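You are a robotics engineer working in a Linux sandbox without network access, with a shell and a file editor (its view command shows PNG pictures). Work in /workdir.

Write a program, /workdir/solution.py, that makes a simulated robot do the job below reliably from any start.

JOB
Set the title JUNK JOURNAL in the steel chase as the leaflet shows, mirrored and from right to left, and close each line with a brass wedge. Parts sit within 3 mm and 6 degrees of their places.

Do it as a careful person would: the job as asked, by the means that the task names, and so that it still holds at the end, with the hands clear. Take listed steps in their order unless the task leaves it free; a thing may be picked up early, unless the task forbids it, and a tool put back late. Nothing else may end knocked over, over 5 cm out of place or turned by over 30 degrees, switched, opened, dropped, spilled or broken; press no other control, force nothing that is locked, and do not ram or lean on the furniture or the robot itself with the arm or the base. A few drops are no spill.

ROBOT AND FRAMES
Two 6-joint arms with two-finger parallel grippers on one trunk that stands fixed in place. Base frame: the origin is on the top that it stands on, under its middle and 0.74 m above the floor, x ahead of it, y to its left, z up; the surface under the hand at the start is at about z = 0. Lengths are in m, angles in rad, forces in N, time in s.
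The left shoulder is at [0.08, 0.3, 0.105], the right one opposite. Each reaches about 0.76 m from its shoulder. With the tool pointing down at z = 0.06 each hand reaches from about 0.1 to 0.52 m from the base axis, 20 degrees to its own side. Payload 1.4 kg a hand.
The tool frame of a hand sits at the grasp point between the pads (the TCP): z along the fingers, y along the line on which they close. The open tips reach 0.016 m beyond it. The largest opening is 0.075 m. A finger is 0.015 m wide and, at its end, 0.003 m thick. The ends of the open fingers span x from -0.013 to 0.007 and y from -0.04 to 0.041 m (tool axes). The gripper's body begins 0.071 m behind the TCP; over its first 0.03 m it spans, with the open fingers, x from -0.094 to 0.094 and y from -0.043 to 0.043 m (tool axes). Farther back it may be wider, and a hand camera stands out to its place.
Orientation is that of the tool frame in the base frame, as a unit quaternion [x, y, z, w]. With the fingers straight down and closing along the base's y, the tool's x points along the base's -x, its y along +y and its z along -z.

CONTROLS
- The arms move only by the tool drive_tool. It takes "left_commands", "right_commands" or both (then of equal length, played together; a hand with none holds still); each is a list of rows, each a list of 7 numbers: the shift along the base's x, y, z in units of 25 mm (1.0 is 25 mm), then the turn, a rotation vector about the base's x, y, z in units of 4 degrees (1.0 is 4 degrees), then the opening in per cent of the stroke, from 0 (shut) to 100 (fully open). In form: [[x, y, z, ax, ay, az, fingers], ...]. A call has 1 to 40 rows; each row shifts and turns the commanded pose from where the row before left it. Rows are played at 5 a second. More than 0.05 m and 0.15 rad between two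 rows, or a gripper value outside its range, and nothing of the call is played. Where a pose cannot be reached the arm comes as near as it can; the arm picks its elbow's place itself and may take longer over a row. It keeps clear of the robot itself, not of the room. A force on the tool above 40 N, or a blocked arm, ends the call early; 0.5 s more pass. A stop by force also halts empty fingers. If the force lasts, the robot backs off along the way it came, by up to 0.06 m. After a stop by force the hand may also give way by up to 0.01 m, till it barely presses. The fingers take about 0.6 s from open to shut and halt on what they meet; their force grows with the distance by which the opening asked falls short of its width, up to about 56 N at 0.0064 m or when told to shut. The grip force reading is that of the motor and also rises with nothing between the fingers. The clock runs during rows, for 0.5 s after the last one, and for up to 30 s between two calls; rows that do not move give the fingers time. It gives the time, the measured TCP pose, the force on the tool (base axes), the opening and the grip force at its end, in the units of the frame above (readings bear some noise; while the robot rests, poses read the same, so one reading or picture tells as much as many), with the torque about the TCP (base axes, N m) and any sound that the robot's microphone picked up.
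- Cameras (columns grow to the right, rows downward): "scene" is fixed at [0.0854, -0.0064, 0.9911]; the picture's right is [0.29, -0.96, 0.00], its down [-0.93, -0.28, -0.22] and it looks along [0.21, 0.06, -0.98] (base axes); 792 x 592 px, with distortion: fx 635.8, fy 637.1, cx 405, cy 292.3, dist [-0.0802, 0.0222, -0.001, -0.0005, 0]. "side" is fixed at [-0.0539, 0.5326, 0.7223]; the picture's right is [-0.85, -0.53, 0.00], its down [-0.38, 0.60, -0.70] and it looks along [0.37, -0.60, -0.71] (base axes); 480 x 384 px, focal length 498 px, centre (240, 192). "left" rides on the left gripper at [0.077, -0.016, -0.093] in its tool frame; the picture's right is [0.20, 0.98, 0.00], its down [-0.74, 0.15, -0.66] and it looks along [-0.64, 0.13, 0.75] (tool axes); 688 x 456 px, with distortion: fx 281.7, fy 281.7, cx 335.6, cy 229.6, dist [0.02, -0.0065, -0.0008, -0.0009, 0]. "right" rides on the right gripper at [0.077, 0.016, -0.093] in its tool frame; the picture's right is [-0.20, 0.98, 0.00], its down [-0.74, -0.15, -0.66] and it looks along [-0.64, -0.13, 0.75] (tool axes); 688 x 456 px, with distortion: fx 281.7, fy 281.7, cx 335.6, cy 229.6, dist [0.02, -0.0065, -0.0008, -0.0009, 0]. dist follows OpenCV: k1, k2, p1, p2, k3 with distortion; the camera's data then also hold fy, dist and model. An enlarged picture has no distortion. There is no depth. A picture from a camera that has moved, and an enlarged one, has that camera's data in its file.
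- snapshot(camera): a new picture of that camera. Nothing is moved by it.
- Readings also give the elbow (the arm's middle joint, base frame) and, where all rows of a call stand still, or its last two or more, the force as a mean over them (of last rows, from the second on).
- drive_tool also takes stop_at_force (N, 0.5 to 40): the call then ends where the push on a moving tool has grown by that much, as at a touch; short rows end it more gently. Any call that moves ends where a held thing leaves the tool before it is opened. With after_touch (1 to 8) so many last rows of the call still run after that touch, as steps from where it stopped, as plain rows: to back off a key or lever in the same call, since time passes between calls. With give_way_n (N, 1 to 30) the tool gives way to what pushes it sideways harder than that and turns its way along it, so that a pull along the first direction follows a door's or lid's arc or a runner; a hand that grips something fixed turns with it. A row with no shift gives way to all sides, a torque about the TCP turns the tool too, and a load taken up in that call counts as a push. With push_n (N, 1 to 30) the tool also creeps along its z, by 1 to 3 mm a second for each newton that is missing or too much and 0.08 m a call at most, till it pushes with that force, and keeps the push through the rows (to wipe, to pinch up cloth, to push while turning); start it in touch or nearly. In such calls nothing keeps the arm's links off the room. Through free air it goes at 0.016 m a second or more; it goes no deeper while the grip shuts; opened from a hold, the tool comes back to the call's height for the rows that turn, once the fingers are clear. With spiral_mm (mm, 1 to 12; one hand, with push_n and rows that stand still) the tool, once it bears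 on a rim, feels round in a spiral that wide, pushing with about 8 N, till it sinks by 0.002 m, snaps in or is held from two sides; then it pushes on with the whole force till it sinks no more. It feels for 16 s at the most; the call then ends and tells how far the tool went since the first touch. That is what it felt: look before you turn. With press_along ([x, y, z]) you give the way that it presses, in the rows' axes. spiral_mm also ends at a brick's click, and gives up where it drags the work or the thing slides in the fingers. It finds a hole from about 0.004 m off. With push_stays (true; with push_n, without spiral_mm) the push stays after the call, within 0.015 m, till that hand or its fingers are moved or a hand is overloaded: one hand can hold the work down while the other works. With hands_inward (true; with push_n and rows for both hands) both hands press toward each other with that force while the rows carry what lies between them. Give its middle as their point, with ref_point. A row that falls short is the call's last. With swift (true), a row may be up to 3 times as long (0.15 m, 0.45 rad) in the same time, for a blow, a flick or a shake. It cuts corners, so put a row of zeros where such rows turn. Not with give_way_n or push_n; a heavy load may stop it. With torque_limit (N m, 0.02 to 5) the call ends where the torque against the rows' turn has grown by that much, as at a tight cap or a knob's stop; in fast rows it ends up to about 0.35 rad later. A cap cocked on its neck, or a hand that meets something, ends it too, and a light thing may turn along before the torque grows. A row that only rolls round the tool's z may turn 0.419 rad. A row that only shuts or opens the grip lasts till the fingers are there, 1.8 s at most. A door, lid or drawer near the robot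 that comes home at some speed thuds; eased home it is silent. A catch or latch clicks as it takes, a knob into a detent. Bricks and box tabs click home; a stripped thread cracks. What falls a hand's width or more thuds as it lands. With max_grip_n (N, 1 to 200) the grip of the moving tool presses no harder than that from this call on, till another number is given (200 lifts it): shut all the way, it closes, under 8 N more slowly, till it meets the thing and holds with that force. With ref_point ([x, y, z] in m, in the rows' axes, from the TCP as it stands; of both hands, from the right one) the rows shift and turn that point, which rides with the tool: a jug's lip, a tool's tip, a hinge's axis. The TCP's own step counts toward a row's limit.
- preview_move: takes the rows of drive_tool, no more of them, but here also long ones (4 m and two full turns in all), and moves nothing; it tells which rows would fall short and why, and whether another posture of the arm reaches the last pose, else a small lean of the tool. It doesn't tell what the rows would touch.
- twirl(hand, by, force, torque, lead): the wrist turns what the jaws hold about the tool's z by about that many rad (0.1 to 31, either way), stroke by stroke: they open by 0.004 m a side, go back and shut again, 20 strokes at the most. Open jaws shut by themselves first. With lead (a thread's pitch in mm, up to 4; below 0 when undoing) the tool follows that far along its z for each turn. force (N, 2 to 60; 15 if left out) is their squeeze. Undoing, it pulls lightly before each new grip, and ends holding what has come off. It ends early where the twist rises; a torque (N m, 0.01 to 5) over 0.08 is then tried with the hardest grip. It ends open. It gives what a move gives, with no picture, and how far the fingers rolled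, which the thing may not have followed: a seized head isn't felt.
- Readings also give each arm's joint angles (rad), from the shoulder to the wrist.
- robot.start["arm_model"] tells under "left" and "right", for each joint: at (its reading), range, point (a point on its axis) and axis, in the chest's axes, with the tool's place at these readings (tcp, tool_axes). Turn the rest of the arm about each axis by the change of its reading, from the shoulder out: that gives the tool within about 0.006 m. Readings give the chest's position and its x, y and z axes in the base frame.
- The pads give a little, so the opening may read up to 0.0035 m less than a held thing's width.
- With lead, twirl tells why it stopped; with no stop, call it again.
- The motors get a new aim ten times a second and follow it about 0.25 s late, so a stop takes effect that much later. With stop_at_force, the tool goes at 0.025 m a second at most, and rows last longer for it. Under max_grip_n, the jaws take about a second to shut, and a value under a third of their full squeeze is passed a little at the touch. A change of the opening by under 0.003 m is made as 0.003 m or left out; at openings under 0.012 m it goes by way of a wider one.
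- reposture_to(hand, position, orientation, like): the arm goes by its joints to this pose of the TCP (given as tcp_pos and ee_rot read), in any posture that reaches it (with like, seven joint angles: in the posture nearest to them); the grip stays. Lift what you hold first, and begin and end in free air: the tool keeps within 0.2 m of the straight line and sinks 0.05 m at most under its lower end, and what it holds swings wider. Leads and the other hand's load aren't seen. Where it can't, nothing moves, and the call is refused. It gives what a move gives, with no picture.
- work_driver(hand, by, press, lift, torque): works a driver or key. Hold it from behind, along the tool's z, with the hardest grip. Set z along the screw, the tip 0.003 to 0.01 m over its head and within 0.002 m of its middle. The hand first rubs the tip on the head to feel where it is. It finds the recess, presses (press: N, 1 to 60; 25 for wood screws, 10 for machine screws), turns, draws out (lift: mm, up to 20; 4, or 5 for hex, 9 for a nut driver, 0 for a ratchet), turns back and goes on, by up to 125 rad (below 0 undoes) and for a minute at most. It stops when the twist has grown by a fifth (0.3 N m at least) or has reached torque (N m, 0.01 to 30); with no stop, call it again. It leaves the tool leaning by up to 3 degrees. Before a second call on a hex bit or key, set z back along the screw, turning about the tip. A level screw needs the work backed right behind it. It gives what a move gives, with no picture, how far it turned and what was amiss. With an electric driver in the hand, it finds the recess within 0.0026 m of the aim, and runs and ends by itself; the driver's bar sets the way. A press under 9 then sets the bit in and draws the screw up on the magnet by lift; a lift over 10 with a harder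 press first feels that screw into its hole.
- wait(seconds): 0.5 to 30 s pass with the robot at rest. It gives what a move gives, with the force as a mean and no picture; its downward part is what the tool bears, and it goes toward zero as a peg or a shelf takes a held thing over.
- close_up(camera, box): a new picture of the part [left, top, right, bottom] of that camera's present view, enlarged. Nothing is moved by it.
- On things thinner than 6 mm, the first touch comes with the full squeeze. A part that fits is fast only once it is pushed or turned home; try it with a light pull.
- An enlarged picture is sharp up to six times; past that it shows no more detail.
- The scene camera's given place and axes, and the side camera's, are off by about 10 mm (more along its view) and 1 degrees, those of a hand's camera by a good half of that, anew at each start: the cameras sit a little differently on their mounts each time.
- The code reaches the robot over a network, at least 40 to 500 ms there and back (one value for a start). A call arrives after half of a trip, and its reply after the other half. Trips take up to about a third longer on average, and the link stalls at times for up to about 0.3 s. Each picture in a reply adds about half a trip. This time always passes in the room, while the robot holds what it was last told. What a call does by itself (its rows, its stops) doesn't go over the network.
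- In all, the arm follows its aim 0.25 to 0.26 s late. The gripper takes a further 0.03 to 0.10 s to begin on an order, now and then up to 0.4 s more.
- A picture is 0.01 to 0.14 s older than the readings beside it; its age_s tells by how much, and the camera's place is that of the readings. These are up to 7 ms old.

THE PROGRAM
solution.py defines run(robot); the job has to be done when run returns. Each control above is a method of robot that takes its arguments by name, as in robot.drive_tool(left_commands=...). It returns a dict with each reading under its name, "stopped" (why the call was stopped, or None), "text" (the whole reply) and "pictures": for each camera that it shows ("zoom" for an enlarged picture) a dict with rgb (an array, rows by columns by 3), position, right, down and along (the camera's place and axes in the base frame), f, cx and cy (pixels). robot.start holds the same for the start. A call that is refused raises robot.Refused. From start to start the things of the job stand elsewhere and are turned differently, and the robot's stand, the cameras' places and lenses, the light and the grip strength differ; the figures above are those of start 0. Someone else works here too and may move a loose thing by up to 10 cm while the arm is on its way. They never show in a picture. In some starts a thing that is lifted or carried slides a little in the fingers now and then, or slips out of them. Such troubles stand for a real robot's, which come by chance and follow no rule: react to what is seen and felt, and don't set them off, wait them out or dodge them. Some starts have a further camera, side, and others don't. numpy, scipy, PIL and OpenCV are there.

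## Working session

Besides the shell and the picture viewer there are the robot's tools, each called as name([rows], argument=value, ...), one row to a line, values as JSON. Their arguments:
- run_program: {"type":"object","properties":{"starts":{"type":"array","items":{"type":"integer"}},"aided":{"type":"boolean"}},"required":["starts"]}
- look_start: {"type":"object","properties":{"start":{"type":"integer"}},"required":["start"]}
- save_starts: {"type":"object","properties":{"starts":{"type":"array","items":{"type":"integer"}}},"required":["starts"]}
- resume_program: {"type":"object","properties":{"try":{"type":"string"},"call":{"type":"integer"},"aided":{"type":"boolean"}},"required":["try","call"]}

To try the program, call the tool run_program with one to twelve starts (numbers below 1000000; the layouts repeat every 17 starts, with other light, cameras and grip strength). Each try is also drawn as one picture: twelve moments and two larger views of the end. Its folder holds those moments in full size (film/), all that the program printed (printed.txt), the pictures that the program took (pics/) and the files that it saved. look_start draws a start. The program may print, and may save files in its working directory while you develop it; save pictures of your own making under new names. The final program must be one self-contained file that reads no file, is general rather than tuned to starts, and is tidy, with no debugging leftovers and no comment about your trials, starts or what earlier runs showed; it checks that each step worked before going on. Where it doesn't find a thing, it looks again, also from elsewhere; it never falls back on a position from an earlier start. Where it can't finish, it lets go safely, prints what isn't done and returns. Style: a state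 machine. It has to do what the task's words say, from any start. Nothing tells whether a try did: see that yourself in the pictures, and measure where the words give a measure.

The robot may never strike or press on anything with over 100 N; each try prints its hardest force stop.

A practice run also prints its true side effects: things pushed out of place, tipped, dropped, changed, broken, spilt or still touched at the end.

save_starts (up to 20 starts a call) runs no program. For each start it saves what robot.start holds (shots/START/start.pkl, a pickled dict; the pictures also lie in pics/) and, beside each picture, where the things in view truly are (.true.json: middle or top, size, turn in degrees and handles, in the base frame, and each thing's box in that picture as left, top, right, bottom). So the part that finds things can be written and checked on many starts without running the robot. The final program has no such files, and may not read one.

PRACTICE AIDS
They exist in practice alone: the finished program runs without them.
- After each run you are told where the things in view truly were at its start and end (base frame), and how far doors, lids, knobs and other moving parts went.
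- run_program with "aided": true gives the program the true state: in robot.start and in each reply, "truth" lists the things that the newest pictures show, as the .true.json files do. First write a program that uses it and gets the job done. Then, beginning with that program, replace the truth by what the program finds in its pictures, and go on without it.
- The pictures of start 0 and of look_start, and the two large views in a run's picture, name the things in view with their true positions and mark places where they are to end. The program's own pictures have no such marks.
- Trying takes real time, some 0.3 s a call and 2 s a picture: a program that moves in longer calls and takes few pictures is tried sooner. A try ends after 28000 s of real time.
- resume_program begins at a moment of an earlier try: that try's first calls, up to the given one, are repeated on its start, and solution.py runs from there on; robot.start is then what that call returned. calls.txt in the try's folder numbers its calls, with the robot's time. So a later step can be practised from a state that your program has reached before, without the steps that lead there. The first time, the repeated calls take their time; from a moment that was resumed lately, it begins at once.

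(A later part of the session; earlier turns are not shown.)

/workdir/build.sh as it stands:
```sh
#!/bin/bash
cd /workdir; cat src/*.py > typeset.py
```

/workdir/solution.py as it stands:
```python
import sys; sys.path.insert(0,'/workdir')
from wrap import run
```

run_program(starts=[300,301,302,303,304,305,306,307,308,309,314,315], aided=true)

```text
start 300: the program ran to its end; ended at 773 s after 517 calls; force stops 0; side effects: none; picture: runs/038_start300/film.png
truly, at the start (base frame, m): type chase middle [0.387, -0.312, 0.008], turned -87.0 degrees; letter j block middle [0.246, -0.602, 0.012], turned -96.0 degrees; letter u block middle [0.362, -0.481, 0.012], turned 140.0 degrees; letter n block middle [0.42, -0.489, 0.012], turned 92.0 degrees; letter k block middle [0.5, -0.308, 0.012], turned -100.0 degrees; brass wedge middle [0.163, -0.386, 0.011], turned 180.0 degrees; letter j block middle [0.233, -0.16, 0.012], turned 94.0 degrees; letter o block middle [0.239, -0.547, 0.012], turned 125.0 degrees; letter u block middle [0.254, -0.376, 0.012], turned -177.0 degrees; letter r block middle [0.393, -0.125, 0.012], turned 149.0 degrees; letter n block middle [0.265, -0.696, 0.012], turned 15.0 degrees; letter a block middle [0.283, -0.437, 0.012], turned -35.0 degrees; letter l block middle [0.441, -0.532, 0.012], turned 18.0 degrees; brass wedge middle [0.236, -0.493, 0.011], turned 116.0 degrees; ticket rack middle [0.377, 0.23, 0.023], turned -90.0 degrees; keeper bar middle [0.48, 0.23, 0.011], turned -88.0 degrees
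truly, at the end (base frame, m): type chase middle [0.387, -0.312, 0.008], turned -87.0 degrees; letter j block middle [0.419, -0.35, 0.019], turned -87.0 degrees; letter u block middle [0.358, -0.343, 0.019], turned -87.0 degrees; letter n block middle [0.418, -0.311, 0.019], turned 93.0 degrees; letter k block middle [0.417, -0.29, 0.019], turned -87.0 degrees; brass wedge middle [0.354, -0.244, 0.018], turned -88.0 degrees; letter j block middle [0.36, -0.384, 0.019], turned -87.0 degrees; letter o block middle [0.36, -0.365, 0.019], turned 93.0 degrees; letter u block middle [0.418, -0.332, 0.019], turned -87.0 degrees; letter r block middle [0.358, -0.324, 0.019], turned -87.0 degrees; letter n block middle [0.357, -0.304, 0.019], turned 92.0 degrees; letter a block middle [0.356, -0.281, 0.019], turned -88.0 degrees; letter l block middle [0.355, -0.26, 0.019], turned -88.0 degrees; brass wedge middle [0.415, -0.272, 0.018], turned -87.0 degrees; orange ticket pack middle [0.257, 0.341, 0.007], turned -83.0 degrees; marbled section middle [0.05, -0.824, 0.013], turned -89.0 degrees
lower: the part doesn't enter the slot
approach: W isn't where it was seen
Both lines are set and wedged.
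robot time 773 cpu 101 pics 187 calls 517

start 301: the program ran to its end; ended at 1080 s after 599 calls; force stops 0; side effects: none; picture: runs/038_start301/film.png
truly, at the start (base frame, m): type chase middle [0.353, 0.062, 0.008], turned -77.0 degrees; letter j block middle [0.328, -0.294, 0.012], turned -43.0 degrees; letter u block middle [0.171, 0.213, 0.012], turned 74.0 degrees; letter n block middle [0.454, -0.255, 0.012], turned -174.0 degrees; letter k block middle [0.463, -0.162, 0.012], turned 47.0 degrees; brass wedge middle [0.082, -0.146, 0.011], turned -38.0 degrees; letter j block middle [0.31, 0.237, 0.012], turned 167.0 degrees; letter o block middle [0.49, -0.02, 0.012], turned 164.0 degrees; letter u block middle [0.487, 0.093, 0.012], turned 77.0 degrees; letter r block middle [0.244, 0.249, 0.012], turned 75.0 degrees; letter n block middle [0.499, -0.079, 0.012], turned -123.0 degrees; letter a block middle [0.378, -0.199, 0.012], turned 145.0 degrees; letter l block middle [0.506, 0.249, 0.012], turned -75.0 degrees; brass wedge middle [0.267, -0.195, 0.011], turned -121.0 degrees; purple ticket pack middle [0.257, 0.395, 0.007], turned -87.0 degrees; green ticket pack middle [0.257, 0.469, 0.007], turned -94.0 degrees
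truly, at the end (base frame, m): type chase middle [0.353, 0.062, 0.008], turned -77.0 degrees; letter j block middle [0.34, -0.014, 0.019], turned -77.0 degrees; letter u block middle [0.387, 0.048, 0.019], turned -77.0 degrees; letter n block middle [0.321, 0.064, 0.019], turned -77.0 degrees; letter k block middle [0.377, 0.09, 0.019], turned -77.0 degrees; brass wedge middle [0.373, 0.108, 0.018], turned -77.0 degrees; letter j block middle [0.391, 0.031, 0.019], turned -77.0 degrees; letter o block middle [0.336, 0.005, 0.019], turned 103.0 degrees; letter u block middle [0.331, 0.026, 0.019], turned -77.0 degrees; letter r block middle [0.326, 0.045, 0.019], turned -77.0 degrees; letter n block middle [0.382, 0.068, 0.019], turned -77.0 degrees; letter a block middle [0.316, 0.087, 0.019], turned -77.0 degrees; letter l block middle [0.312, 0.107, 0.019], turned -77.0 degrees; brass wedge middle [0.308, 0.123, 0.018], turned -77.0 degrees; music section middle [0.05, -0.562, 0.013], turned -89.0 degrees; page rest middle [0.12, -0.562, 0.006], turned -90.0 degrees
approach: U isn't where it was seen
lower: the part doesn't enter the slot
Both lines are set and wedged.
robot time 1080 cpu 78 pics 189 calls 599

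start 302: the program ran to its end; ended at 1108 s after 573 calls; force stops 0; side effects: none; picture: runs/038_start302/film.png
truly, at the start (base frame, m): type chase middle [0.389, -0.005, 0.008], turned 1.0 degrees; letter j block middle [0.337, -0.097, 0.012], turned -110.0 degrees; letter u block middle [0.257, 0.198, 0.012], turned -135.0 degrees; letter n block middle [0.29, -0.33, 0.012], turned -140.0 degrees; letter k block middle [0.337, 0.221, 0.012], turned -10.0 degrees; brass wedge middle [0.402, -0.379, 0.011], turned -115.0 degrees; letter j block middle [0.166, 0.041, 0.012], turned 155.0 degrees; letter o block middle [0.354, -0.214, 0.012], turned -158.0 degrees; letter u block middle [0.308, 0.151, 0.012], turned -87.0 degrees; letter r block middle [0.364, 0.1, 0.012], turned -124.0 degrees; letter n block middle [0.233, -0.088, 0.012], turned 155.0 degrees; letter a block middle [0.145, -0.1, 0.012], turned -132.0 degrees; letter l block middle [0.29, -0.141, 0.012], turned -15.0 degrees; brass wedge middle [0.445, -0.139, 0.011], turned -112.0 degrees; purple ticket pack middle [0.257, 0.295, 0.007], turned -87.0 degrees; green ticket pack middle [0.257, 0.369, 0.007], turned -94.0 degrees
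truly, at the end (base frame, m): type chase middle [0.389, -0.005, 0.008], turned 1.0 degrees; letter j block middle [0.428, 0.026, 0.019], turned 1.0 degrees; letter u block middle [0.42, -0.034, 0.019], turned 1.0 degrees; letter n block middle [0.38, -0.035, 0.019], turned -179.0 degrees; letter k block middle [0.368, 0.025, 0.019], turned 1.0 degrees; brass wedge middle [0.35, 0.025, 0.018], turned -179.0 degrees; letter j block middle [0.461, -0.033, 0.019], turned 1.0 degrees; letter o block middle [0.441, -0.034, 0.019], turned -179.0 degrees; letter u block middle [0.41, 0.025, 0.019], turned 1.0 degrees; letter r block middle [0.401, -0.034, 0.019], turned 2.0 degrees; letter n block middle [0.389, 0.025, 0.019], turned -179.0 degrees; letter a block middle [0.356, -0.035, 0.019], turned 1.0 degrees; letter l block middle [0.335, -0.035, 0.019], turned 2.0 degrees; brass wedge middle [0.318, -0.036, 0.018], turned -179.0 degrees; marbled section middle [0.05, -0.574, 0.013], turned -89.0 degrees; moth section middle [0.19, -0.574, 0.013], turned -91.0 degrees
inspect: a part doesn't sit in its place
inspect: a part doesn't sit in its place
inspect: a part doesn't sit in its place
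Both lines are set and wedged.
robot time 1107 cpu 77 pics 199 calls 573

start 303: the program ran to its end; ended at 674 s after 421 calls; force stops 0; side effects: none; picture: runs/038_start303/film.png
truly, at the start (base frame, m): type chase middle [0.38, -0.331, 0.008], turned -87.0 degrees; letter j block middle [0.239, -0.5, 0.012], turned 6.0 degrees; letter u block middle [0.488, -0.342, 0.012], turned -178.0 degrees; letter n block middle [0.346, -0.557, 0.012], turned 82.0 degrees; letter k block middle [0.215, -0.158, 0.012], turned -174.0 degrees; brass wedge middle [0.277, -0.54, 0.011], turned -29.0 degrees; letter j block middle [0.496, -0.237, 0.012], turned 137.0 degrees; letter o block middle [0.46, -0.126, 0.012], turned -3.0 degrees; letter u block middle [0.106, -0.12, 0.012], turned -124.0 degrees; letter r block middle [0.245, -0.232, 0.012], turned 81.0 degrees; letter n block middle [0.155, -0.481, 0.012], turned -80.0 degrees; letter a block middle [0.262, -0.356, 0.012], turned 68.0 degrees; letter l block middle [0.196, -0.057, 0.012], turned -157.0 degrees; brass wedge middle [0.22, -0.439, 0.011], turned -179.0 degrees; ticket rack middle [0.377, 0.23, 0.023], turned -90.0 degrees; keeper bar middle [0.48, 0.23, 0.011], turned -88.0 degrees
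truly, at the end (base frame, m): type chase middle [0.38, -0.331, 0.008], turned -87.0 degrees; letter j block middle [0.353, -0.403, 0.019], turned -87.0 degrees; letter u block middle [0.351, -0.361, 0.019], turned -87.0 degrees; letter n block middle [0.41, -0.33, 0.019], turned -87.0 degrees; letter k block middle [0.409, -0.308, 0.019], turned -87.0 degrees; brass wedge middle [0.346, -0.261, 0.018], turned 93.0 degrees; letter j block middle [0.412, -0.368, 0.019], turned -87.0 degrees; letter o block middle [0.352, -0.383, 0.019], turned -87.0 degrees; letter u block middle [0.411, -0.35, 0.019], turned -87.0 degrees; letter r block middle [0.35, -0.342, 0.019], turned -87.0 degrees; letter n block middle [0.349, -0.322, 0.019], turned 93.0 degrees; letter a block middle [0.348, -0.298, 0.019], turned -87.0 degrees; letter l block middle [0.347, -0.277, 0.019], turned -87.0 degrees; brass wedge middle [0.407, -0.291, 0.018], turned -87.0 degrees; orange ticket pack middle [0.257, 0.341, 0.007], turned -83.0 degrees; marbled section middle [0.05, -0.824, 0.013], turned -89.0 degrees
Both lines are set and wedged.
robot time 674 cpu 80 pics 163 calls 421

start 304: the program ran to its end; ended at 1083 s after 622 calls; force stops 0; side effects: none; picture: runs/038_start304/film.png
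truly, at the start (base frame, m): type chase middle [0.383, 0.0, 0.008], turned -92.0 degrees; letter j block middle [0.412, -0.265, 0.012], turned 71.0 degrees; letter u block middle [0.242, 0.134, 0.012], turned 167.0 degrees; letter n block middle [0.231, -0.047, 0.012], turned 22.0 degrees; letter k block middle [0.298, 0.143, 0.012], turned -57.0 degrees; brass wedge middle [0.192, -0.18, 0.011], turned -49.0 degrees; letter j block middle [0.396, 0.169, 0.012], turned 132.0 degrees; letter o block middle [0.191, 0.046, 0.012], turned -164.0 degrees; letter u block middle [0.459, 0.253, 0.012], turned 14.0 degrees; letter r block middle [0.38, 0.233, 0.012], turned -24.0 degrees; letter n block middle [0.498, -0.037, 0.012], turned 57.0 degrees; letter a block middle [0.203, -0.099, 0.012], turned 81.0 degrees; letter l block middle [0.49, -0.125, 0.012], turned 147.0 degrees; brass wedge middle [0.279, -0.184, 0.011], turned 73.0 degrees; purple ticket pack middle [0.257, 0.395, 0.007], turned -87.0 degrees; green ticket pack middle [0.257, 0.469, 0.007], turned -94.0 degrees
truly, at the end (base frame, m): type chase middle [0.383, 0.0, 0.008], turned -92.0 degrees; letter j block middle [0.412, -0.04, 0.019], turned -92.0 degrees; letter u block middle [0.352, -0.029, 0.019], turned -92.0 degrees; letter n block middle [0.413, -0.002, 0.019], turned 88.0 degrees; letter k block middle [0.414, 0.021, 0.019], turned -92.0 degrees; brass wedge middle [0.414, 0.039, 0.018], turned -93.0 degrees; letter j block middle [0.35, -0.07, 0.019], turned -92.0 degrees; letter o block middle [0.351, -0.05, 0.019], turned -92.0 degrees; letter u block middle [0.412, -0.023, 0.019], turned -92.0 degrees; letter r block middle [0.353, -0.01, 0.019], turned -92.0 degrees; letter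 n block middle [0.354, 0.011, 0.019], turned -92.0 degrees; letter a block middle [0.354, 0.034, 0.019], turned -92.0 degrees; letter l block middle [0.356, 0.055, 0.019], turned -92.0 degrees; brass wedge middle [0.356, 0.071, 0.018], turned 88.0 degrees; music section middle [0.05, -0.562, 0.013], turned -89.0 degrees; page rest middle [0.12, -0.562, 0.006], turned -90.0 degrees
approach: U isn't where it was seen
lower: the part has shifted in the fingers
lower: the part has shifted in the fingers
lower: the part has shifted in the fingers
Both lines are set and wedged.
robot time 1083 cpu 94 pics 217 calls 622

start 305: the program ran to its end; ended at 942 s after 508 calls; force stops 0; side effects: none; picture: runs/038_start305/film.png
truly, at the start (base frame, m): type chase middle [0.394, -0.02, 0.008], turned -96.0 degrees; letter j block middle [0.389, -0.263, 0.012], turned 162.0 degrees; letter u block middle [0.233, 0.096, 0.012], turned -98.0 degrees; letter n block middle [0.35, -0.229, 0.012], turned 1.0 degrees; letter k block middle [0.247, 0.003, 0.012], turned 161.0 degrees; brass wedge middle [0.291, -0.138, 0.011], turned 36.0 degrees; letter j block middle [0.347, 0.148, 0.012], turned -47.0 degrees; letter o block middle [0.266, -0.073, 0.012], turned -161.0 degrees; letter u block middle [0.49, 0.206, 0.012], turned 60.0 degrees; letter r block middle [0.355, 0.284, 0.012], turned 17.0 degrees; letter n block middle [0.307, -0.291, 0.012], turned -158.0 degrees; letter a block middle [0.504, -0.069, 0.012], turned 52.0 degrees; letter l block middle [0.222, 0.055, 0.012], turned -77.0 degrees; brass wedge middle [0.247, -0.205, 0.011], turned 12.0 degrees; purple ticket pack middle [0.257, 0.345, 0.007], turned -87.0 degrees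; green ticket pack middle [0.257, 0.419, 0.007], turned -94.0 degrees
truly, at the end (base frame, m): type chase middle [0.394, -0.02, 0.008], turned -96.0 degrees; letter j block middle [0.419, -0.062, 0.019], turned -96.0 degrees; letter u block middle [0.421, -0.044, 0.019], turned -96.0 degrees; letter n block middle [0.365, -0.007, 0.019], turned 84.0 degrees; letter k block middle [0.426, -0.003, 0.019], turned -96.0 degrees; brass wedge middle [0.428, 0.016, 0.018], turned 84.0 degrees; letter j block middle [0.356, -0.087, 0.019], turned -96.0 degrees; letter o block middle [0.358, -0.068, 0.019], turned -96.0 degrees; letter u block middle [0.361, -0.046, 0.019], turned -96.0 degrees; letter r block middle [0.363, -0.027, 0.019], turned -96.0 degrees; letter n block middle [0.424, -0.024, 0.019], turned -96.0 degrees; letter a block middle [0.367, 0.016, 0.019], turned -96.0 degrees; letter l block middle [0.369, 0.036, 0.019], turned -96.0 degrees; brass wedge middle [0.372, 0.053, 0.018], turned 84.0 degrees; marbled section middle [0.05, -0.524, 0.013], turned -89.0 degrees; music section middle [0.05, -0.612, 0.013], turned -89.0 degrees
Both lines are set and wedged.
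robot time 942 cpu 87 pics 188 calls 508

start 306: the program ran to its end; ended at 1106 s after 663 calls; force stops 0; side effects: none; picture: runs/038_start306/film.png
truly, at the start (base frame, m): type chase middle [0.361, 0.056, 0.008], turned 1.0 degrees; letter j block middle [0.373, -0.313, 0.012], turned -57.0 degrees; letter u block middle [0.355, 0.183, 0.012], turned -147.0 degrees; letter n block middle [0.397, -0.059, 0.012], turned -43.0 degrees; letter k block middle [0.31, 0.289, 0.012], turned -47.0 degrees; brass wedge middle [0.179, -0.142, 0.011], turned 94.0 degrees; letter j block middle [0.21, 0.116, 0.012], turned 79.0 degrees; letter o block middle [0.373, -0.217, 0.012], turned 9.0 degrees; letter u block middle [0.203, -0.023, 0.012], turned 81.0 degrees; letter r block middle [0.261, 0.28, 0.012], turned 139.0 degrees; letter n block middle [0.503, 0.004, 0.012], turned 144.0 degrees; letter a block middle [0.455, -0.064, 0.012], turned 63.0 degrees; letter l block middle [0.488, -0.143, 0.012], turned 89.0 degrees; brass wedge middle [0.269, -0.196, 0.011], turned -58.0 degrees; purple ticket pack middle [0.257, 0.345, 0.007], turned -87.0 degrees; green ticket pack middle [0.257, 0.419, 0.007], turned -94.0 degrees
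truly, at the end (base frame, m): type chase middle [0.361, 0.056, 0.008], turned 1.0 degrees; letter j block middle [0.4, 0.087, 0.019], turned 1.0 degrees; letter u block middle [0.391, 0.026, 0.019], turned 1.0 degrees; letter n block middle [0.361, 0.086, 0.019], turned 1.0 degrees; letter k block middle [0.339, 0.086, 0.019], turned 1.0 degrees; brass wedge middle [0.292, 0.025, 0.018], turned -179.0 degrees; letter j block middle [0.432, 0.027, 0.019], turned 1.0 degrees; letter o block middle [0.413, 0.027, 0.019], turned 1.0 degrees; letter u block middle [0.382, 0.087, 0.019], turned 1.0 degrees; letter r block middle [0.372, 0.026, 0.019], turned 1.0 degrees; letter n block middle [0.352, 0.026, 0.019], turned -179.0 degrees; letter a block middle [0.329, 0.026, 0.019], turned 1.0 degrees; letter l block middle [0.308, 0.026, 0.019], turned 1.0 degrees; brass wedge middle [0.32, 0.085, 0.018], turned 1.0 degrees; marbled section middle [0.05, -0.524, 0.013], turned -89.0 degrees; music section middle [0.05, -0.612, 0.013], turned -89.0 degrees
inspect: a part doesn't sit in its place
approach: R isn't where it was seen
inspect: a part doesn't sit in its place
Both lines are set and wedged.
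robot time 1106 cpu 113 pics 245 calls 663

start 307: the program ran to its end; ended at 1192 s after 538 calls; force stops 0; side effects: none; picture: runs/038_start307/film.png
truly, at the start (base frame, m): type chase middle [0.401, 0.037, 0.008], turned 172.0 degrees; letter j block middle [0.183, 0.096, 0.012], turned -50.0 degrees; letter u block middle [0.22, 0.244, 0.012], turned 68.0 degrees; letter n block middle [0.19, -0.157, 0.012], turned -13.0 degrees; letter k block middle [0.437, 0.269, 0.012], turned 79.0 degrees; brass wedge middle [0.376, -0.217, 0.011], turned 25.0 degrees; letter j block middle [0.294, 0.174, 0.012], turned -176.0 degrees; letter o block middle [0.308, -0.159, 0.012], turned 127.0 degrees; letter u block middle [0.429, 0.176, 0.012], turned 74.0 degrees; letter r block middle [0.297, 0.267, 0.012], turned 66.0 degrees; letter n block middle [0.476, 0.166, 0.012], turned -163.0 degrees; letter a block middle [0.399, -0.147, 0.012], turned -18.0 degrees; letter l block middle [0.187, 0.012, 0.012], turned 114.0 degrees; brass wedge middle [0.286, -0.269, 0.011], turned 64.0 degrees; purple ticket pack middle [0.257, 0.395, 0.007], turned -87.0 degrees; green ticket pack middle [0.257, 0.469, 0.007], turned -94.0 degrees
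truly, at the end (base frame, m): type chase middle [0.401, 0.037, 0.008], turned 172.0 degrees; letter j block middle [0.335, 0.076, 0.019], turned 172.0 degrees; letter u block middle [0.376, 0.071, 0.019], turned 172.0 degrees; letter n block middle [0.397, 0.007, 0.019], turned -8.0 degrees; letter k block middle [0.418, 0.005, 0.019], turned 172.0 degrees; brass wedge middle [0.435, 0.002, 0.018], turned -8.0 degrees; letter j block middle [0.359, 0.012, 0.019], turned 172.0 degrees; letter o block middle [0.355, 0.074, 0.019], turned 172.0 degrees; letter u block middle [0.376, 0.01, 0.019], turned 172.0 degrees; letter r block middle [0.395, 0.069, 0.019], turned 172.0 degrees; letter n block middle [0.415, 0.066, 0.019], turned 172.0 degrees; letter a block middle [0.438, 0.063, 0.019], turned 172.0 degrees; letter l block middle [0.458, 0.06, 0.019], turned 172.0 degrees; brass wedge middle [0.475, 0.057, 0.018], turned -8.0 degrees; music section middle [0.05, -0.562, 0.013], turned -89.0 degrees; page rest middle [0.12, -0.562, 0.006], turned -90.0 degrees
Both lines are set and wedged.
robot time 1192 cpu 96 pics 197 calls 538

start 308: the program ran to its end; ended at 874 s after 548 calls; force stops 0; side effects: none; picture: runs/038_start308/film.png
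truly, at the start (base frame, m): type chase middle [0.378, -0.223, 0.008], turned -89.0 degrees; letter j block middle [0.277, -0.26, 0.012], turned -45.0 degrees; letter u block middle [0.234, -0.176, 0.012], turned -39.0 degrees; letter n block middle [0.434, -0.491, 0.012], turned 15.0 degrees; letter k block middle [0.492, -0.256, 0.012], turned -56.0 degrees; brass wedge middle [0.259, -0.471, 0.011], turned 136.0 degrees; letter j block middle [0.148, 0.053, 0.012], turned -94.0 degrees; letter o block middle [0.335, -0.449, 0.012], turned -59.0 degrees; letter u block middle [0.204, -0.421, 0.012], turned 120.0 degrees; letter r block middle [0.155, -0.101, 0.012], turned -46.0 degrees; letter n block middle [0.476, -0.327, 0.012], turned 169.0 degrees; letter a block middle [0.451, -0.432, 0.012], turned -145.0 degrees; letter l block middle [0.473, -0.203, 0.012], turned 54.0 degrees; brass wedge middle [0.305, -0.369, 0.011], turned 24.0 degrees; ticket rack middle [0.377, 0.33, 0.023], turned -90.0 degrees; keeper bar middle [0.48, 0.33, 0.011], turned -88.0 degrees
truly, at the end (base frame, m): type chase middle [0.378, -0.223, 0.008], turned -89.0 degrees; letter j block middle [0.349, -0.295, 0.019], turned -89.0 degrees; letter u block middle [0.408, -0.244, 0.019], turned -89.0 degrees; letter n block middle [0.408, -0.223, 0.019], turned 91.0 degrees; letter k block middle [0.407, -0.202, 0.019], turned -89.0 degrees; brass wedge middle [0.346, -0.154, 0.018], turned 91.0 degrees; letter j block middle [0.408, -0.262, 0.019], turned -89.0 degrees; letter o block middle [0.349, -0.275, 0.019], turned -89.0 degrees; letter u block middle [0.349, -0.254, 0.019], turned -89.0 degrees; letter r block middle [0.348, -0.235, 0.019], turned -89.0 degrees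; letter n block middle [0.347, -0.214, 0.019], turned 91.0 degrees; letter a block middle [0.347, -0.191, 0.019], turned -89.0 degrees; letter l block middle [0.346, -0.17, 0.019], turned -89.0 degrees; brass wedge middle [0.407, -0.183, 0.018], turned 91.0 degrees; marbled section middle [0.05, -0.724, 0.013], turned -89.0 degrees; moth section middle [0.19, -0.724, 0.013], turned -91.0 degrees
approach: A isn't where it was seen
carry: stopped in row 10 (right hand): the held thing left the tool; the commanded pose is now the measured one
Both lines are set and wedged.
robot time 874 cpu 130 pics 208 calls 548

start 309: the program ran to its end; ended at 881 s after 528 calls; force stops 0; side effects: none; picture: runs/038_start309/film.png
truly, at the start (base frame, m): type chase middle [0.353, -0.095, 0.008], turned -91.0 degrees; letter j block middle [0.34, 0.071, 0.012], turned 49.0 degrees; letter u block middle [0.368, -0.25, 0.012], turned 128.0 degrees; letter n block middle [0.39, -0.305, 0.012], turned 42.0 degrees; letter k block middle [0.477, -0.084, 0.012], turned 111.0 degrees; brass wedge middle [0.266, -0.387, 0.011], turned 153.0 degrees; letter j block middle [0.556, 0.072, 0.012], turned 72.0 degrees; letter o block middle [0.475, -0.333, 0.012], turned 75.0 degrees; letter u block middle [0.295, 0.146, 0.012], turned -121.0 degrees; letter r block middle [0.177, -0.065, 0.012], turned -33.0 degrees; letter n block middle [0.476, -0.269, 0.012], turned -178.0 degrees; letter a block middle [0.488, -0.13, 0.012], turned -14.0 degrees; letter l block middle [0.178, -0.117, 0.012], turned 89.0 degrees; brass wedge middle [0.238, -0.164, 0.011], turned -53.0 degrees; ticket rack middle [0.377, 0.43, 0.023], turned -90.0 degrees; green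 ticket pack middle [0.257, 0.319, 0.007], turned -94.0 degrees
truly, at the end (base frame, m): type chase middle [0.353, -0.095, 0.008], turned -91.0 degrees; letter j block middle [0.382, -0.135, 0.019], turned -91.0 degrees; letter u block middle [0.383, -0.117, 0.019], turned -91.0 degrees; letter n block middle [0.383, -0.096, 0.019], turned 89.0 degrees; letter k block middle [0.384, -0.075, 0.019], turned -92.0 degrees; brass wedge middle [0.325, -0.025, 0.018], turned -93.0 degrees; letter j block middle [0.322, -0.165, 0.019], turned -91.0 degrees; letter o block middle [0.322, -0.145, 0.019], turned 89.0 degrees; letter u block middle [0.323, -0.124, 0.019], turned -91.0 degrees; letter r block middle [0.323, -0.105, 0.019], turned -92.0 degrees; letter n block middle [0.324, -0.085, 0.019], turned -92.0 degrees; letter a block middle [0.324, -0.062, 0.019], turned -92.0 degrees; letter l block middle [0.325, -0.041, 0.019], turned -92.0 degrees; brass wedge middle [0.384, -0.057, 0.018], turned -91.0 degrees; marbled section middle [0.05, -0.624, 0.013], turned -89.0 degrees; moth section middle [0.19, -0.624, 0.013], turned -91.0 degrees
Both lines are set and wedged.
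robot time 881 cpu 85 pics 174 calls 528

start 314: the program ran to its end; ended at 1042 s after 492 calls; force stops 0; side effects: none; picture: runs/038_start314/film.png
truly, at the start (base frame, m): type chase middle [0.332, -0.027, 0.008], turned -89.0 degrees; letter j block middle [0.342, -0.201, 0.012], turned 11.0 degrees; letter u block middle [0.394, 0.233, 0.012], turned 81.0 degrees; letter n block middle [0.408, -0.198, 0.012], turned -74.0 degrees; letter k block middle [0.194, 0.147, 0.012], turned -113.0 degrees; brass wedge middle [0.098, -0.022, 0.011], turned -179.0 degrees; letter j block middle [0.429, 0.018, 0.012], turned -18.0 degrees; letter o block middle [0.427, -0.266, 0.012], turned -15.0 degrees; letter u block middle [0.229, -0.113, 0.012], turned -17.0 degrees; letter r block middle [0.433, 0.116, 0.012], turned -10.0 degrees; letter n block middle [0.302, 0.133, 0.012], turned -36.0 degrees; letter a block middle [0.159, -0.122, 0.012], turned 102.0 degrees; letter l block middle [0.194, 0.09, 0.012], turned 5.0 degrees; brass wedge middle [0.227, -0.2, 0.011], turned -166.0 degrees; green ticket pack middle [0.207, 0.469, 0.007], turned -94.0 degrees; keeper bar middle [0.43, 0.58, 0.011], turned -88.0 degrees
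truly, at the end (base frame, m): type chase middle [0.332, -0.027, 0.008], turned -89.0 degrees; letter j block middle [0.304, -0.099, 0.019], turned -89.0 degrees; letter u block middle [0.303, -0.058, 0.019], turned -89.0 degrees; letter n block middle [0.362, -0.027, 0.019], turned -89.0 degrees; letter k block middle [0.362, -0.006, 0.019], turned -89.0 degrees; brass wedge middle [0.301, 0.043, 0.018], turned -89.0 degrees; letter j block middle [0.364, -0.066, 0.019], turned -89.0 degrees; letter o block middle [0.303, -0.079, 0.019], turned 91.0 degrees; letter u block middle [0.363, -0.048, 0.019], turned -89.0 degrees; letter r block middle [0.303, -0.039, 0.019], turned -89.0 degrees; letter n block middle [0.302, -0.018, 0.019], turned -88.0 degrees; letter a block middle [0.301, 0.006, 0.019], turned -89.0 degrees; letter l block middle [0.301, 0.027, 0.019], turned -90.0 degrees; brass wedge middle [0.362, 0.012, 0.018], turned -89.0 degrees; page rest middle [0.07, -0.562, 0.006], turned -90.0 degrees; music section middle [0.0, -0.562, 0.013], turned -89.0 degrees
Both lines are set and wedged.
robot time 1042 cpu 70 pics 159 calls 492

start 315: the program ran to its end; ended at 990 s after 491 calls; force stops 0; side effects: none; picture: runs/038_start315/film.png
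truly, at the start (base frame, m): type chase middle [0.381, -0.413, 0.008], turned -88.0 degrees; letter j block middle [0.292, -0.636, 0.012], turned 50.0 degrees; letter u block middle [0.363, -0.565, 0.012], turned -89.0 degrees; letter n block middle [0.488, -0.582, 0.012], turned -55.0 degrees; letter k block middle [0.317, -0.234, 0.012], turned 16.0 degrees; brass wedge middle [0.212, -0.634, 0.011], turned -47.0 degrees; letter j block middle [0.278, -0.152, 0.012], turned -15.0 degrees; letter o block middle [0.3, -0.707, 0.012], turned -101.0 degrees; letter u block middle [0.494, -0.414, 0.012], turned -123.0 degrees; letter r block middle [0.501, -0.299, 0.012], turned 167.0 degrees; letter n block middle [0.205, -0.522, 0.012], turned -108.0 degrees; letter a block middle [0.256, -0.403, 0.012], turned -64.0 degrees; letter l block middle [0.467, -0.184, 0.012], turned -16.0 degrees; brass wedge middle [0.156, -0.585, 0.011], turned 59.0 degrees; orange ticket pack middle [0.257, 0.241, 0.007], turned -83.0 degrees; ticket rack middle [0.377, 0.13, 0.023], turned -90.0 degrees
truly, at the end (base frame, m): type chase middle [0.381, -0.413, 0.008], turned -88.0 degrees; letter j block middle [0.412, -0.451, 0.019], turned -88.0 degrees; letter u block middle [0.411, -0.433, 0.019], turned -88.0 degrees; letter n block middle [0.35, -0.405, 0.019], turned -88.0 degrees; letter k block middle [0.41, -0.391, 0.019], turned -88.0 degrees; brass wedge middle [0.41, -0.373, 0.018], turned 92.0 degrees; letter j block middle [0.353, -0.485, 0.019], turned -88.0 degrees; letter o block middle [0.352, -0.465, 0.019], turned -88.0 degrees; letter u block middle [0.352, -0.444, 0.019], turned -88.0 degrees; letter r block middle [0.351, -0.425, 0.019], turned -88.0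 degrees; letter n block middle [0.411, -0.412, 0.019], turned 92.0 degrees; letter a block middle [0.349, -0.381, 0.019], turned -88.0 degrees; letter l block middle [0.349, -0.361, 0.019], turned -88.0 degrees; brass wedge middle [0.348, -0.344, 0.018], turned -88.0 degrees; orange ticket pack middle [0.257, 0.241, 0.007], turned -83.0 degrees; marbled section middle [0.05, -0.924, 0.013], turned -89.0 degrees
inspect: a part doesn't sit in its place
inspect: a part doesn't sit in its place
Both lines are set and wedged.
robot time 990 cpu 77 pics 179 calls 491
```

```bash
cd /workdir; for r in runs/038_start*; do echo -n "${r:9} "; grep INSPECTED $r/log.txt | tail -1 | grep -oE "[A-Z]\[[^]]*\]" | tail -5 | tr '\n' ' '; echo; done; for s in 302 315 306; do echo "#### $s"; grep -nE -B42 "PRINT inspect" runs/038_start$s/log.txt | grep -E "seating|== (release|line_up|inspect)|PRINT|seat [LWAK]|TRUE" | grep -vE "held" | cut -c1-120 | tail -48; done
```

```text
start300 R[ 1.6 -0.4 -0.1] N[ 1.6 -0.6 -0.4] A[ 1.7 -0.5 -0.2] L[ 2.  -0.2 -0.3] W[ 2.4 -0.4 -0.1] 
start301 R[1.5 0.6 0.1] N[1.6 0.1 0. ] A[ 1.8  0.5 -0.1] L[ 2.1  0.6 -0. ] W[1.6 0.5 0.6] 
start302 R[1.  0.2 0.6] N[ 0.3  0.4 -0.1] A[ 0.3 -0.1 -0.5] L[-0.1  0.2  0.5] W[-0.5 -0.4 -0.3] 
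start303 R[ 0.3 -0.5 -0.3] N[ 0.4 -0.3 -0.2] A[ 0.1 -0.3  0.1] L[ 0.1 -0.4  0.1] W[0.3 0.1 0.6] 
start304 R[ 1.4 -0.3 -0.3] N[ 1.7 -0.4 -0.1] A[ 1.9 -0.6 -0.5] L[ 1.7  0.5 -0.9] W[ 2.2 -1.   0. ] 
start305 R[1.3 0.2 0.4] N[1.6 0.2 0. ] A[ 1.8 -0.3 -0. ] L[ 2.  -0.4 -0.4] W[ 1.6 -0.  -0.1] 
start306 R[ 1.2  0.1 -0.6] N[ 1.4  0.6 -0. ] A[ 1.7  0.8 -0.2] L[ 1.8  0.9 -0.6] W[ 2.2  0.8 -0.1] 
start307 R[ 1.5 -0.5  0.2] N[ 1.7 -0.3  0.1] A[ 1.9 -0.2  0.1] L[ 2.1 -0.3 -0.1] W[1.6 0.2 0.3] 
start308 R[ 1.3 -0.1 -0.1] N[ 1.6 -0.5 -0.4] A[ 1.8 -0.  -0.2] L[ 2.1 -0.4 -0.4] W[ 2.6 -0.9 -0.4] 
start309 R[ 1.4 -0.4  0.1] N[ 1.8 -0.1 -0.4] A[ 2.1  0.  -0.3] L[ 2.1  0.2 -0.5] W[ 2.1 -0.3 -1.2] 
start314 R[ 1.3 -0.1 -0.3] N[ 1.4 -0.4  0.1] A[ 0.4 -0.5 -0.1] L[ 0.5 -0.1 -1.3] W[ 0.7 -0.2 -0.3] 
start315 R[ 1.2 -0.1 -0.1] N[ 1.6 -0.3 -0.4] A[ 1.9 -0.5 -0.3] L[ 2.2 -0.5 -0.1] W[ 1.9 -0.3 -0.3] 
#### 302
66- 116.1 == line_up 0 left cpu 17 call 71
70- 123.5 seating [36.8 32.4 18.7 -0.1 -0.  -0. ] aim [34.8 30.5 19.5]
74- 127.7 seating [35.1 31.5 17.8  0.1 -0.   0.4] aim [34.8 30.5 19.5]
78- 131.7 seating [35.2 30.7 21.  -0.   0.2  0.1] aim [34.8 30.5 19.5]
83- 137.3 seating [39.5 30.1  7.8  0.  -0.  -0.3] aim [40.1 30.5  7. ]
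84- 137.3 == release 0 left cpu 17 call 79
89- 141.7 == inspect 1 left cpu 17 call 82
106: 177.4 PRINT inspect: a part doesn't sit in its place
247- 356.3 seating [-21.8  30.1   8.   -0.    0.1  -0.2] aim [-20.8  30.5   7. ]
248- 356.3 == release 3 left cpu 27 call 199
254- 360.6    seat K [-1.7 -0.  -0.4] 0.75/1.00
256- 360.6 == inspect 4 left cpu 27 call 202
263- 377.3    seat K [-1.7 -0.4 -0.4] 0.94/0.81
270- 383.4    seat K [-2.5  0.1 -0.3] 0.86/1.00
277- 389.8    seat K [-1.9 -1.  -0.5] 0.94/0.89
284- 395.9    seat K [-2.3 -0.1 -0.3] 0.81/0.94
285: 395.9 PRINT inspect: a part doesn't sit in its place
587- 786.0    seat K [ 1.2 -0.8 -0.5] 0.84/0.77
588- 786.0    seat W [ 0.4 -0.3  0.1] 0.95/0.66
599- 792.4    seat K [ 0.4 -0.3 -0.4] 0.82/0.85
600- 792.4    seat W [ 0.  -0.1  0.2] 0.86/0.77
611- 799.3    seat K [ 1.  -1.4 -0.7] 0.78/0.89
612- 799.3    seat W [ 0.5 -1.1  0.1] 0.85/0.69
623- 806.1    seat K [ 0.7 -0.5 -0.3] 0.82/0.79
624- 806.1    seat W None 0.71/0.92
629: 806.1 PRINT inspect: a part doesn't sit in its place
#### 315
300- 444.4 == inspect 6 right cpu 39 call 218
308- 453.8    seat K [ 1.2 -0.3 -0. ] 0.86/0.77
309- 453.8    seat W [ 1.3 -0.   0.2] 0.96/0.67
317- 460.8    seat K [ 1.  -0.2 -0.3] 0.83/0.79
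318- 460.8    seat W [1.1 0.1 0.9] 0.87/0.92
326- 467.5    seat K [ 1.5 -0.6  0.1] 0.80/0.77
327- 467.5    seat W [ 1.7 -0.4  0.2] 0.96/0.64
335- 474.5    seat K [ 1.2 -0.2 -0.1] 0.75/0.90
336- 474.5    seat W [1.3 0.1 0.8] 0.98/0.87
338: 474.5 PRINT inspect: a part doesn't sit in its place
551- 740.3    seat K [ 1.  -0.2 -0.2] 0.80/0.79
552- 740.3    seat W [1.  0.1 0. ] 0.88/0.92
564- 747.6    seat K [ 1.5 -0.6  0.2] 0.82/0.77
565- 747.6    seat W [ 1.7 -0.4  0.3] 0.95/0.63
577- 755.0    seat K [ 1.2 -0.3 -0.2] 0.73/0.90
578- 755.0    seat W [1.3 0.  1. ] 0.99/0.87
584: 755.0 PRINT inspect: a part doesn't sit in its place
#### 306
212- 301.3 seating [-4.6 30.3 18.6  0.1 -0.1 -0.1] aim [-4.4 30.5 19.5]
217- 306.4 seating [-0.3 29.9  7.9  0.1  0.1 -0.1] aim [ 0.9 30.5  7. ]
218- 306.4 == release 2 left cpu 47 call 192
225- 310.3 == inspect 3 left cpu 48 call 195
251: 332.7 PRINT inspect: a part doesn't sit in its place
704- 849.5    seat K [-0.  -0.3  0.2] 0.83/0.79
705- 849.5    seat W None 0.63/0.87
717- 856.3    seat K [0.1 0.6 0.4] 0.81/0.89
718- 856.3    seat W [-0.6 -0.1  0.3] 0.86/0.75
730- 860.6    seat K [0.3 0.5 0.4] 0.81/0.87
731- 860.6    seat W None 0.63/0.53
737: 860.6 PRINT inspect: a part doesn't sit in its place
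```

```bash
cd /workdir && cp src_037/* src/ && ./build.sh; cp solution_037.py solution.py && md5sum solution.py solution_037.py typeset.py && wc -l solution.py && python lint.py; cat measure.py; ls
```

```text
d11d0bea86d5b27fa4941e05a7a5ff05  solution.py
d11d0bea86d5b27fa4941e05a7a5ff05  solution_037.py
d11d0bea86d5b27fa4941e05a7a5ff05  typeset.py
1964 solution.py
unused arg outline eye
undefined set()
import sys,numpy as np
from scipy.optimize import linear_sum_assignment as lsa
KINDS='JUNKWJOURNALW'
PX=[38.6,20.6,-0.4,-22,-39.6,70.25,50.4,28.7,9.5,-10.9,-34.3,-55.4,-71.25]
PY=[30.25]*5+[-30.25]*8
for line in open(sys.argv[1]):
    s,rest=line.split(':');v=np.array([[float(a) for a in p.split()] for p in rest.split(';')])
    c,P=v[0],v[1:];a=np.radians(c[2]);R=np.array([[np.cos(a),-np.sin(a)],[np.sin(a),np.cos(a)]])
    loc=(P[:,:2]-c[:2])@R
    D=np.array([[np.hypot(*(loc[i]-[PX[j],PY[j]]))+1e3*(KINDS[i]!=KINDS[j]) for j in range(13)] for i in range(13)])
    i,j=lsa(D);per=np.array([180 if k in 'NOW' else 360 for k in KINDS])
    dy=np.abs((P[:,2]-c[2]+per/2)%per-per/2);w=D[i,j].argmax()
    print(s,'worst %.1f mm (%s, place %d, along %.1f across %.1f)'%(D[i,j].max(),KINDS[w],j[w],loc[w,0]-PX[j[w]],loc[w,1]-PY[j[w]]),'worst turn %.0f deg'%dy.max())
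__pycache__
b1.py
bev.py
brass.pkl
brass.py
brass2.py
build.sh
cal.pkl
chk.py
dbg.py
dev.py
e036.txt
e037.txt
e1.py
e2.py
ed.py
f1.py
f2.py
f3.py
glyph_imgs.pkl
glyphs.pkl
hook.py
k1.py
kin.py
l1.py
layout.py
lint.py
meas.py
meas2.py
measure.py
ov.py
ovm.py
p1.py
p2.py
pics
probe_d.pkl
q1.py
q2.py
r1.py
r2.py
rechase.py
rp.py
runs
s1.py
shots
solution.py
solution_026.py
solution_037.py
solution_dev.py
solution_hook.py
src
src_018
src_020
src_023
src_025
src_031
src_032
src_034
src_035
src_037
start0
survey.py
survey2.py
t1.py
t2.py
t3.py
t4.py
t5.py
t6.py
t7.py
typeset.py
v1.py
v2.py
v3.py
v4.py
vis0.py
why.py
wrap.py
xerr.py
zooms.pkl
```

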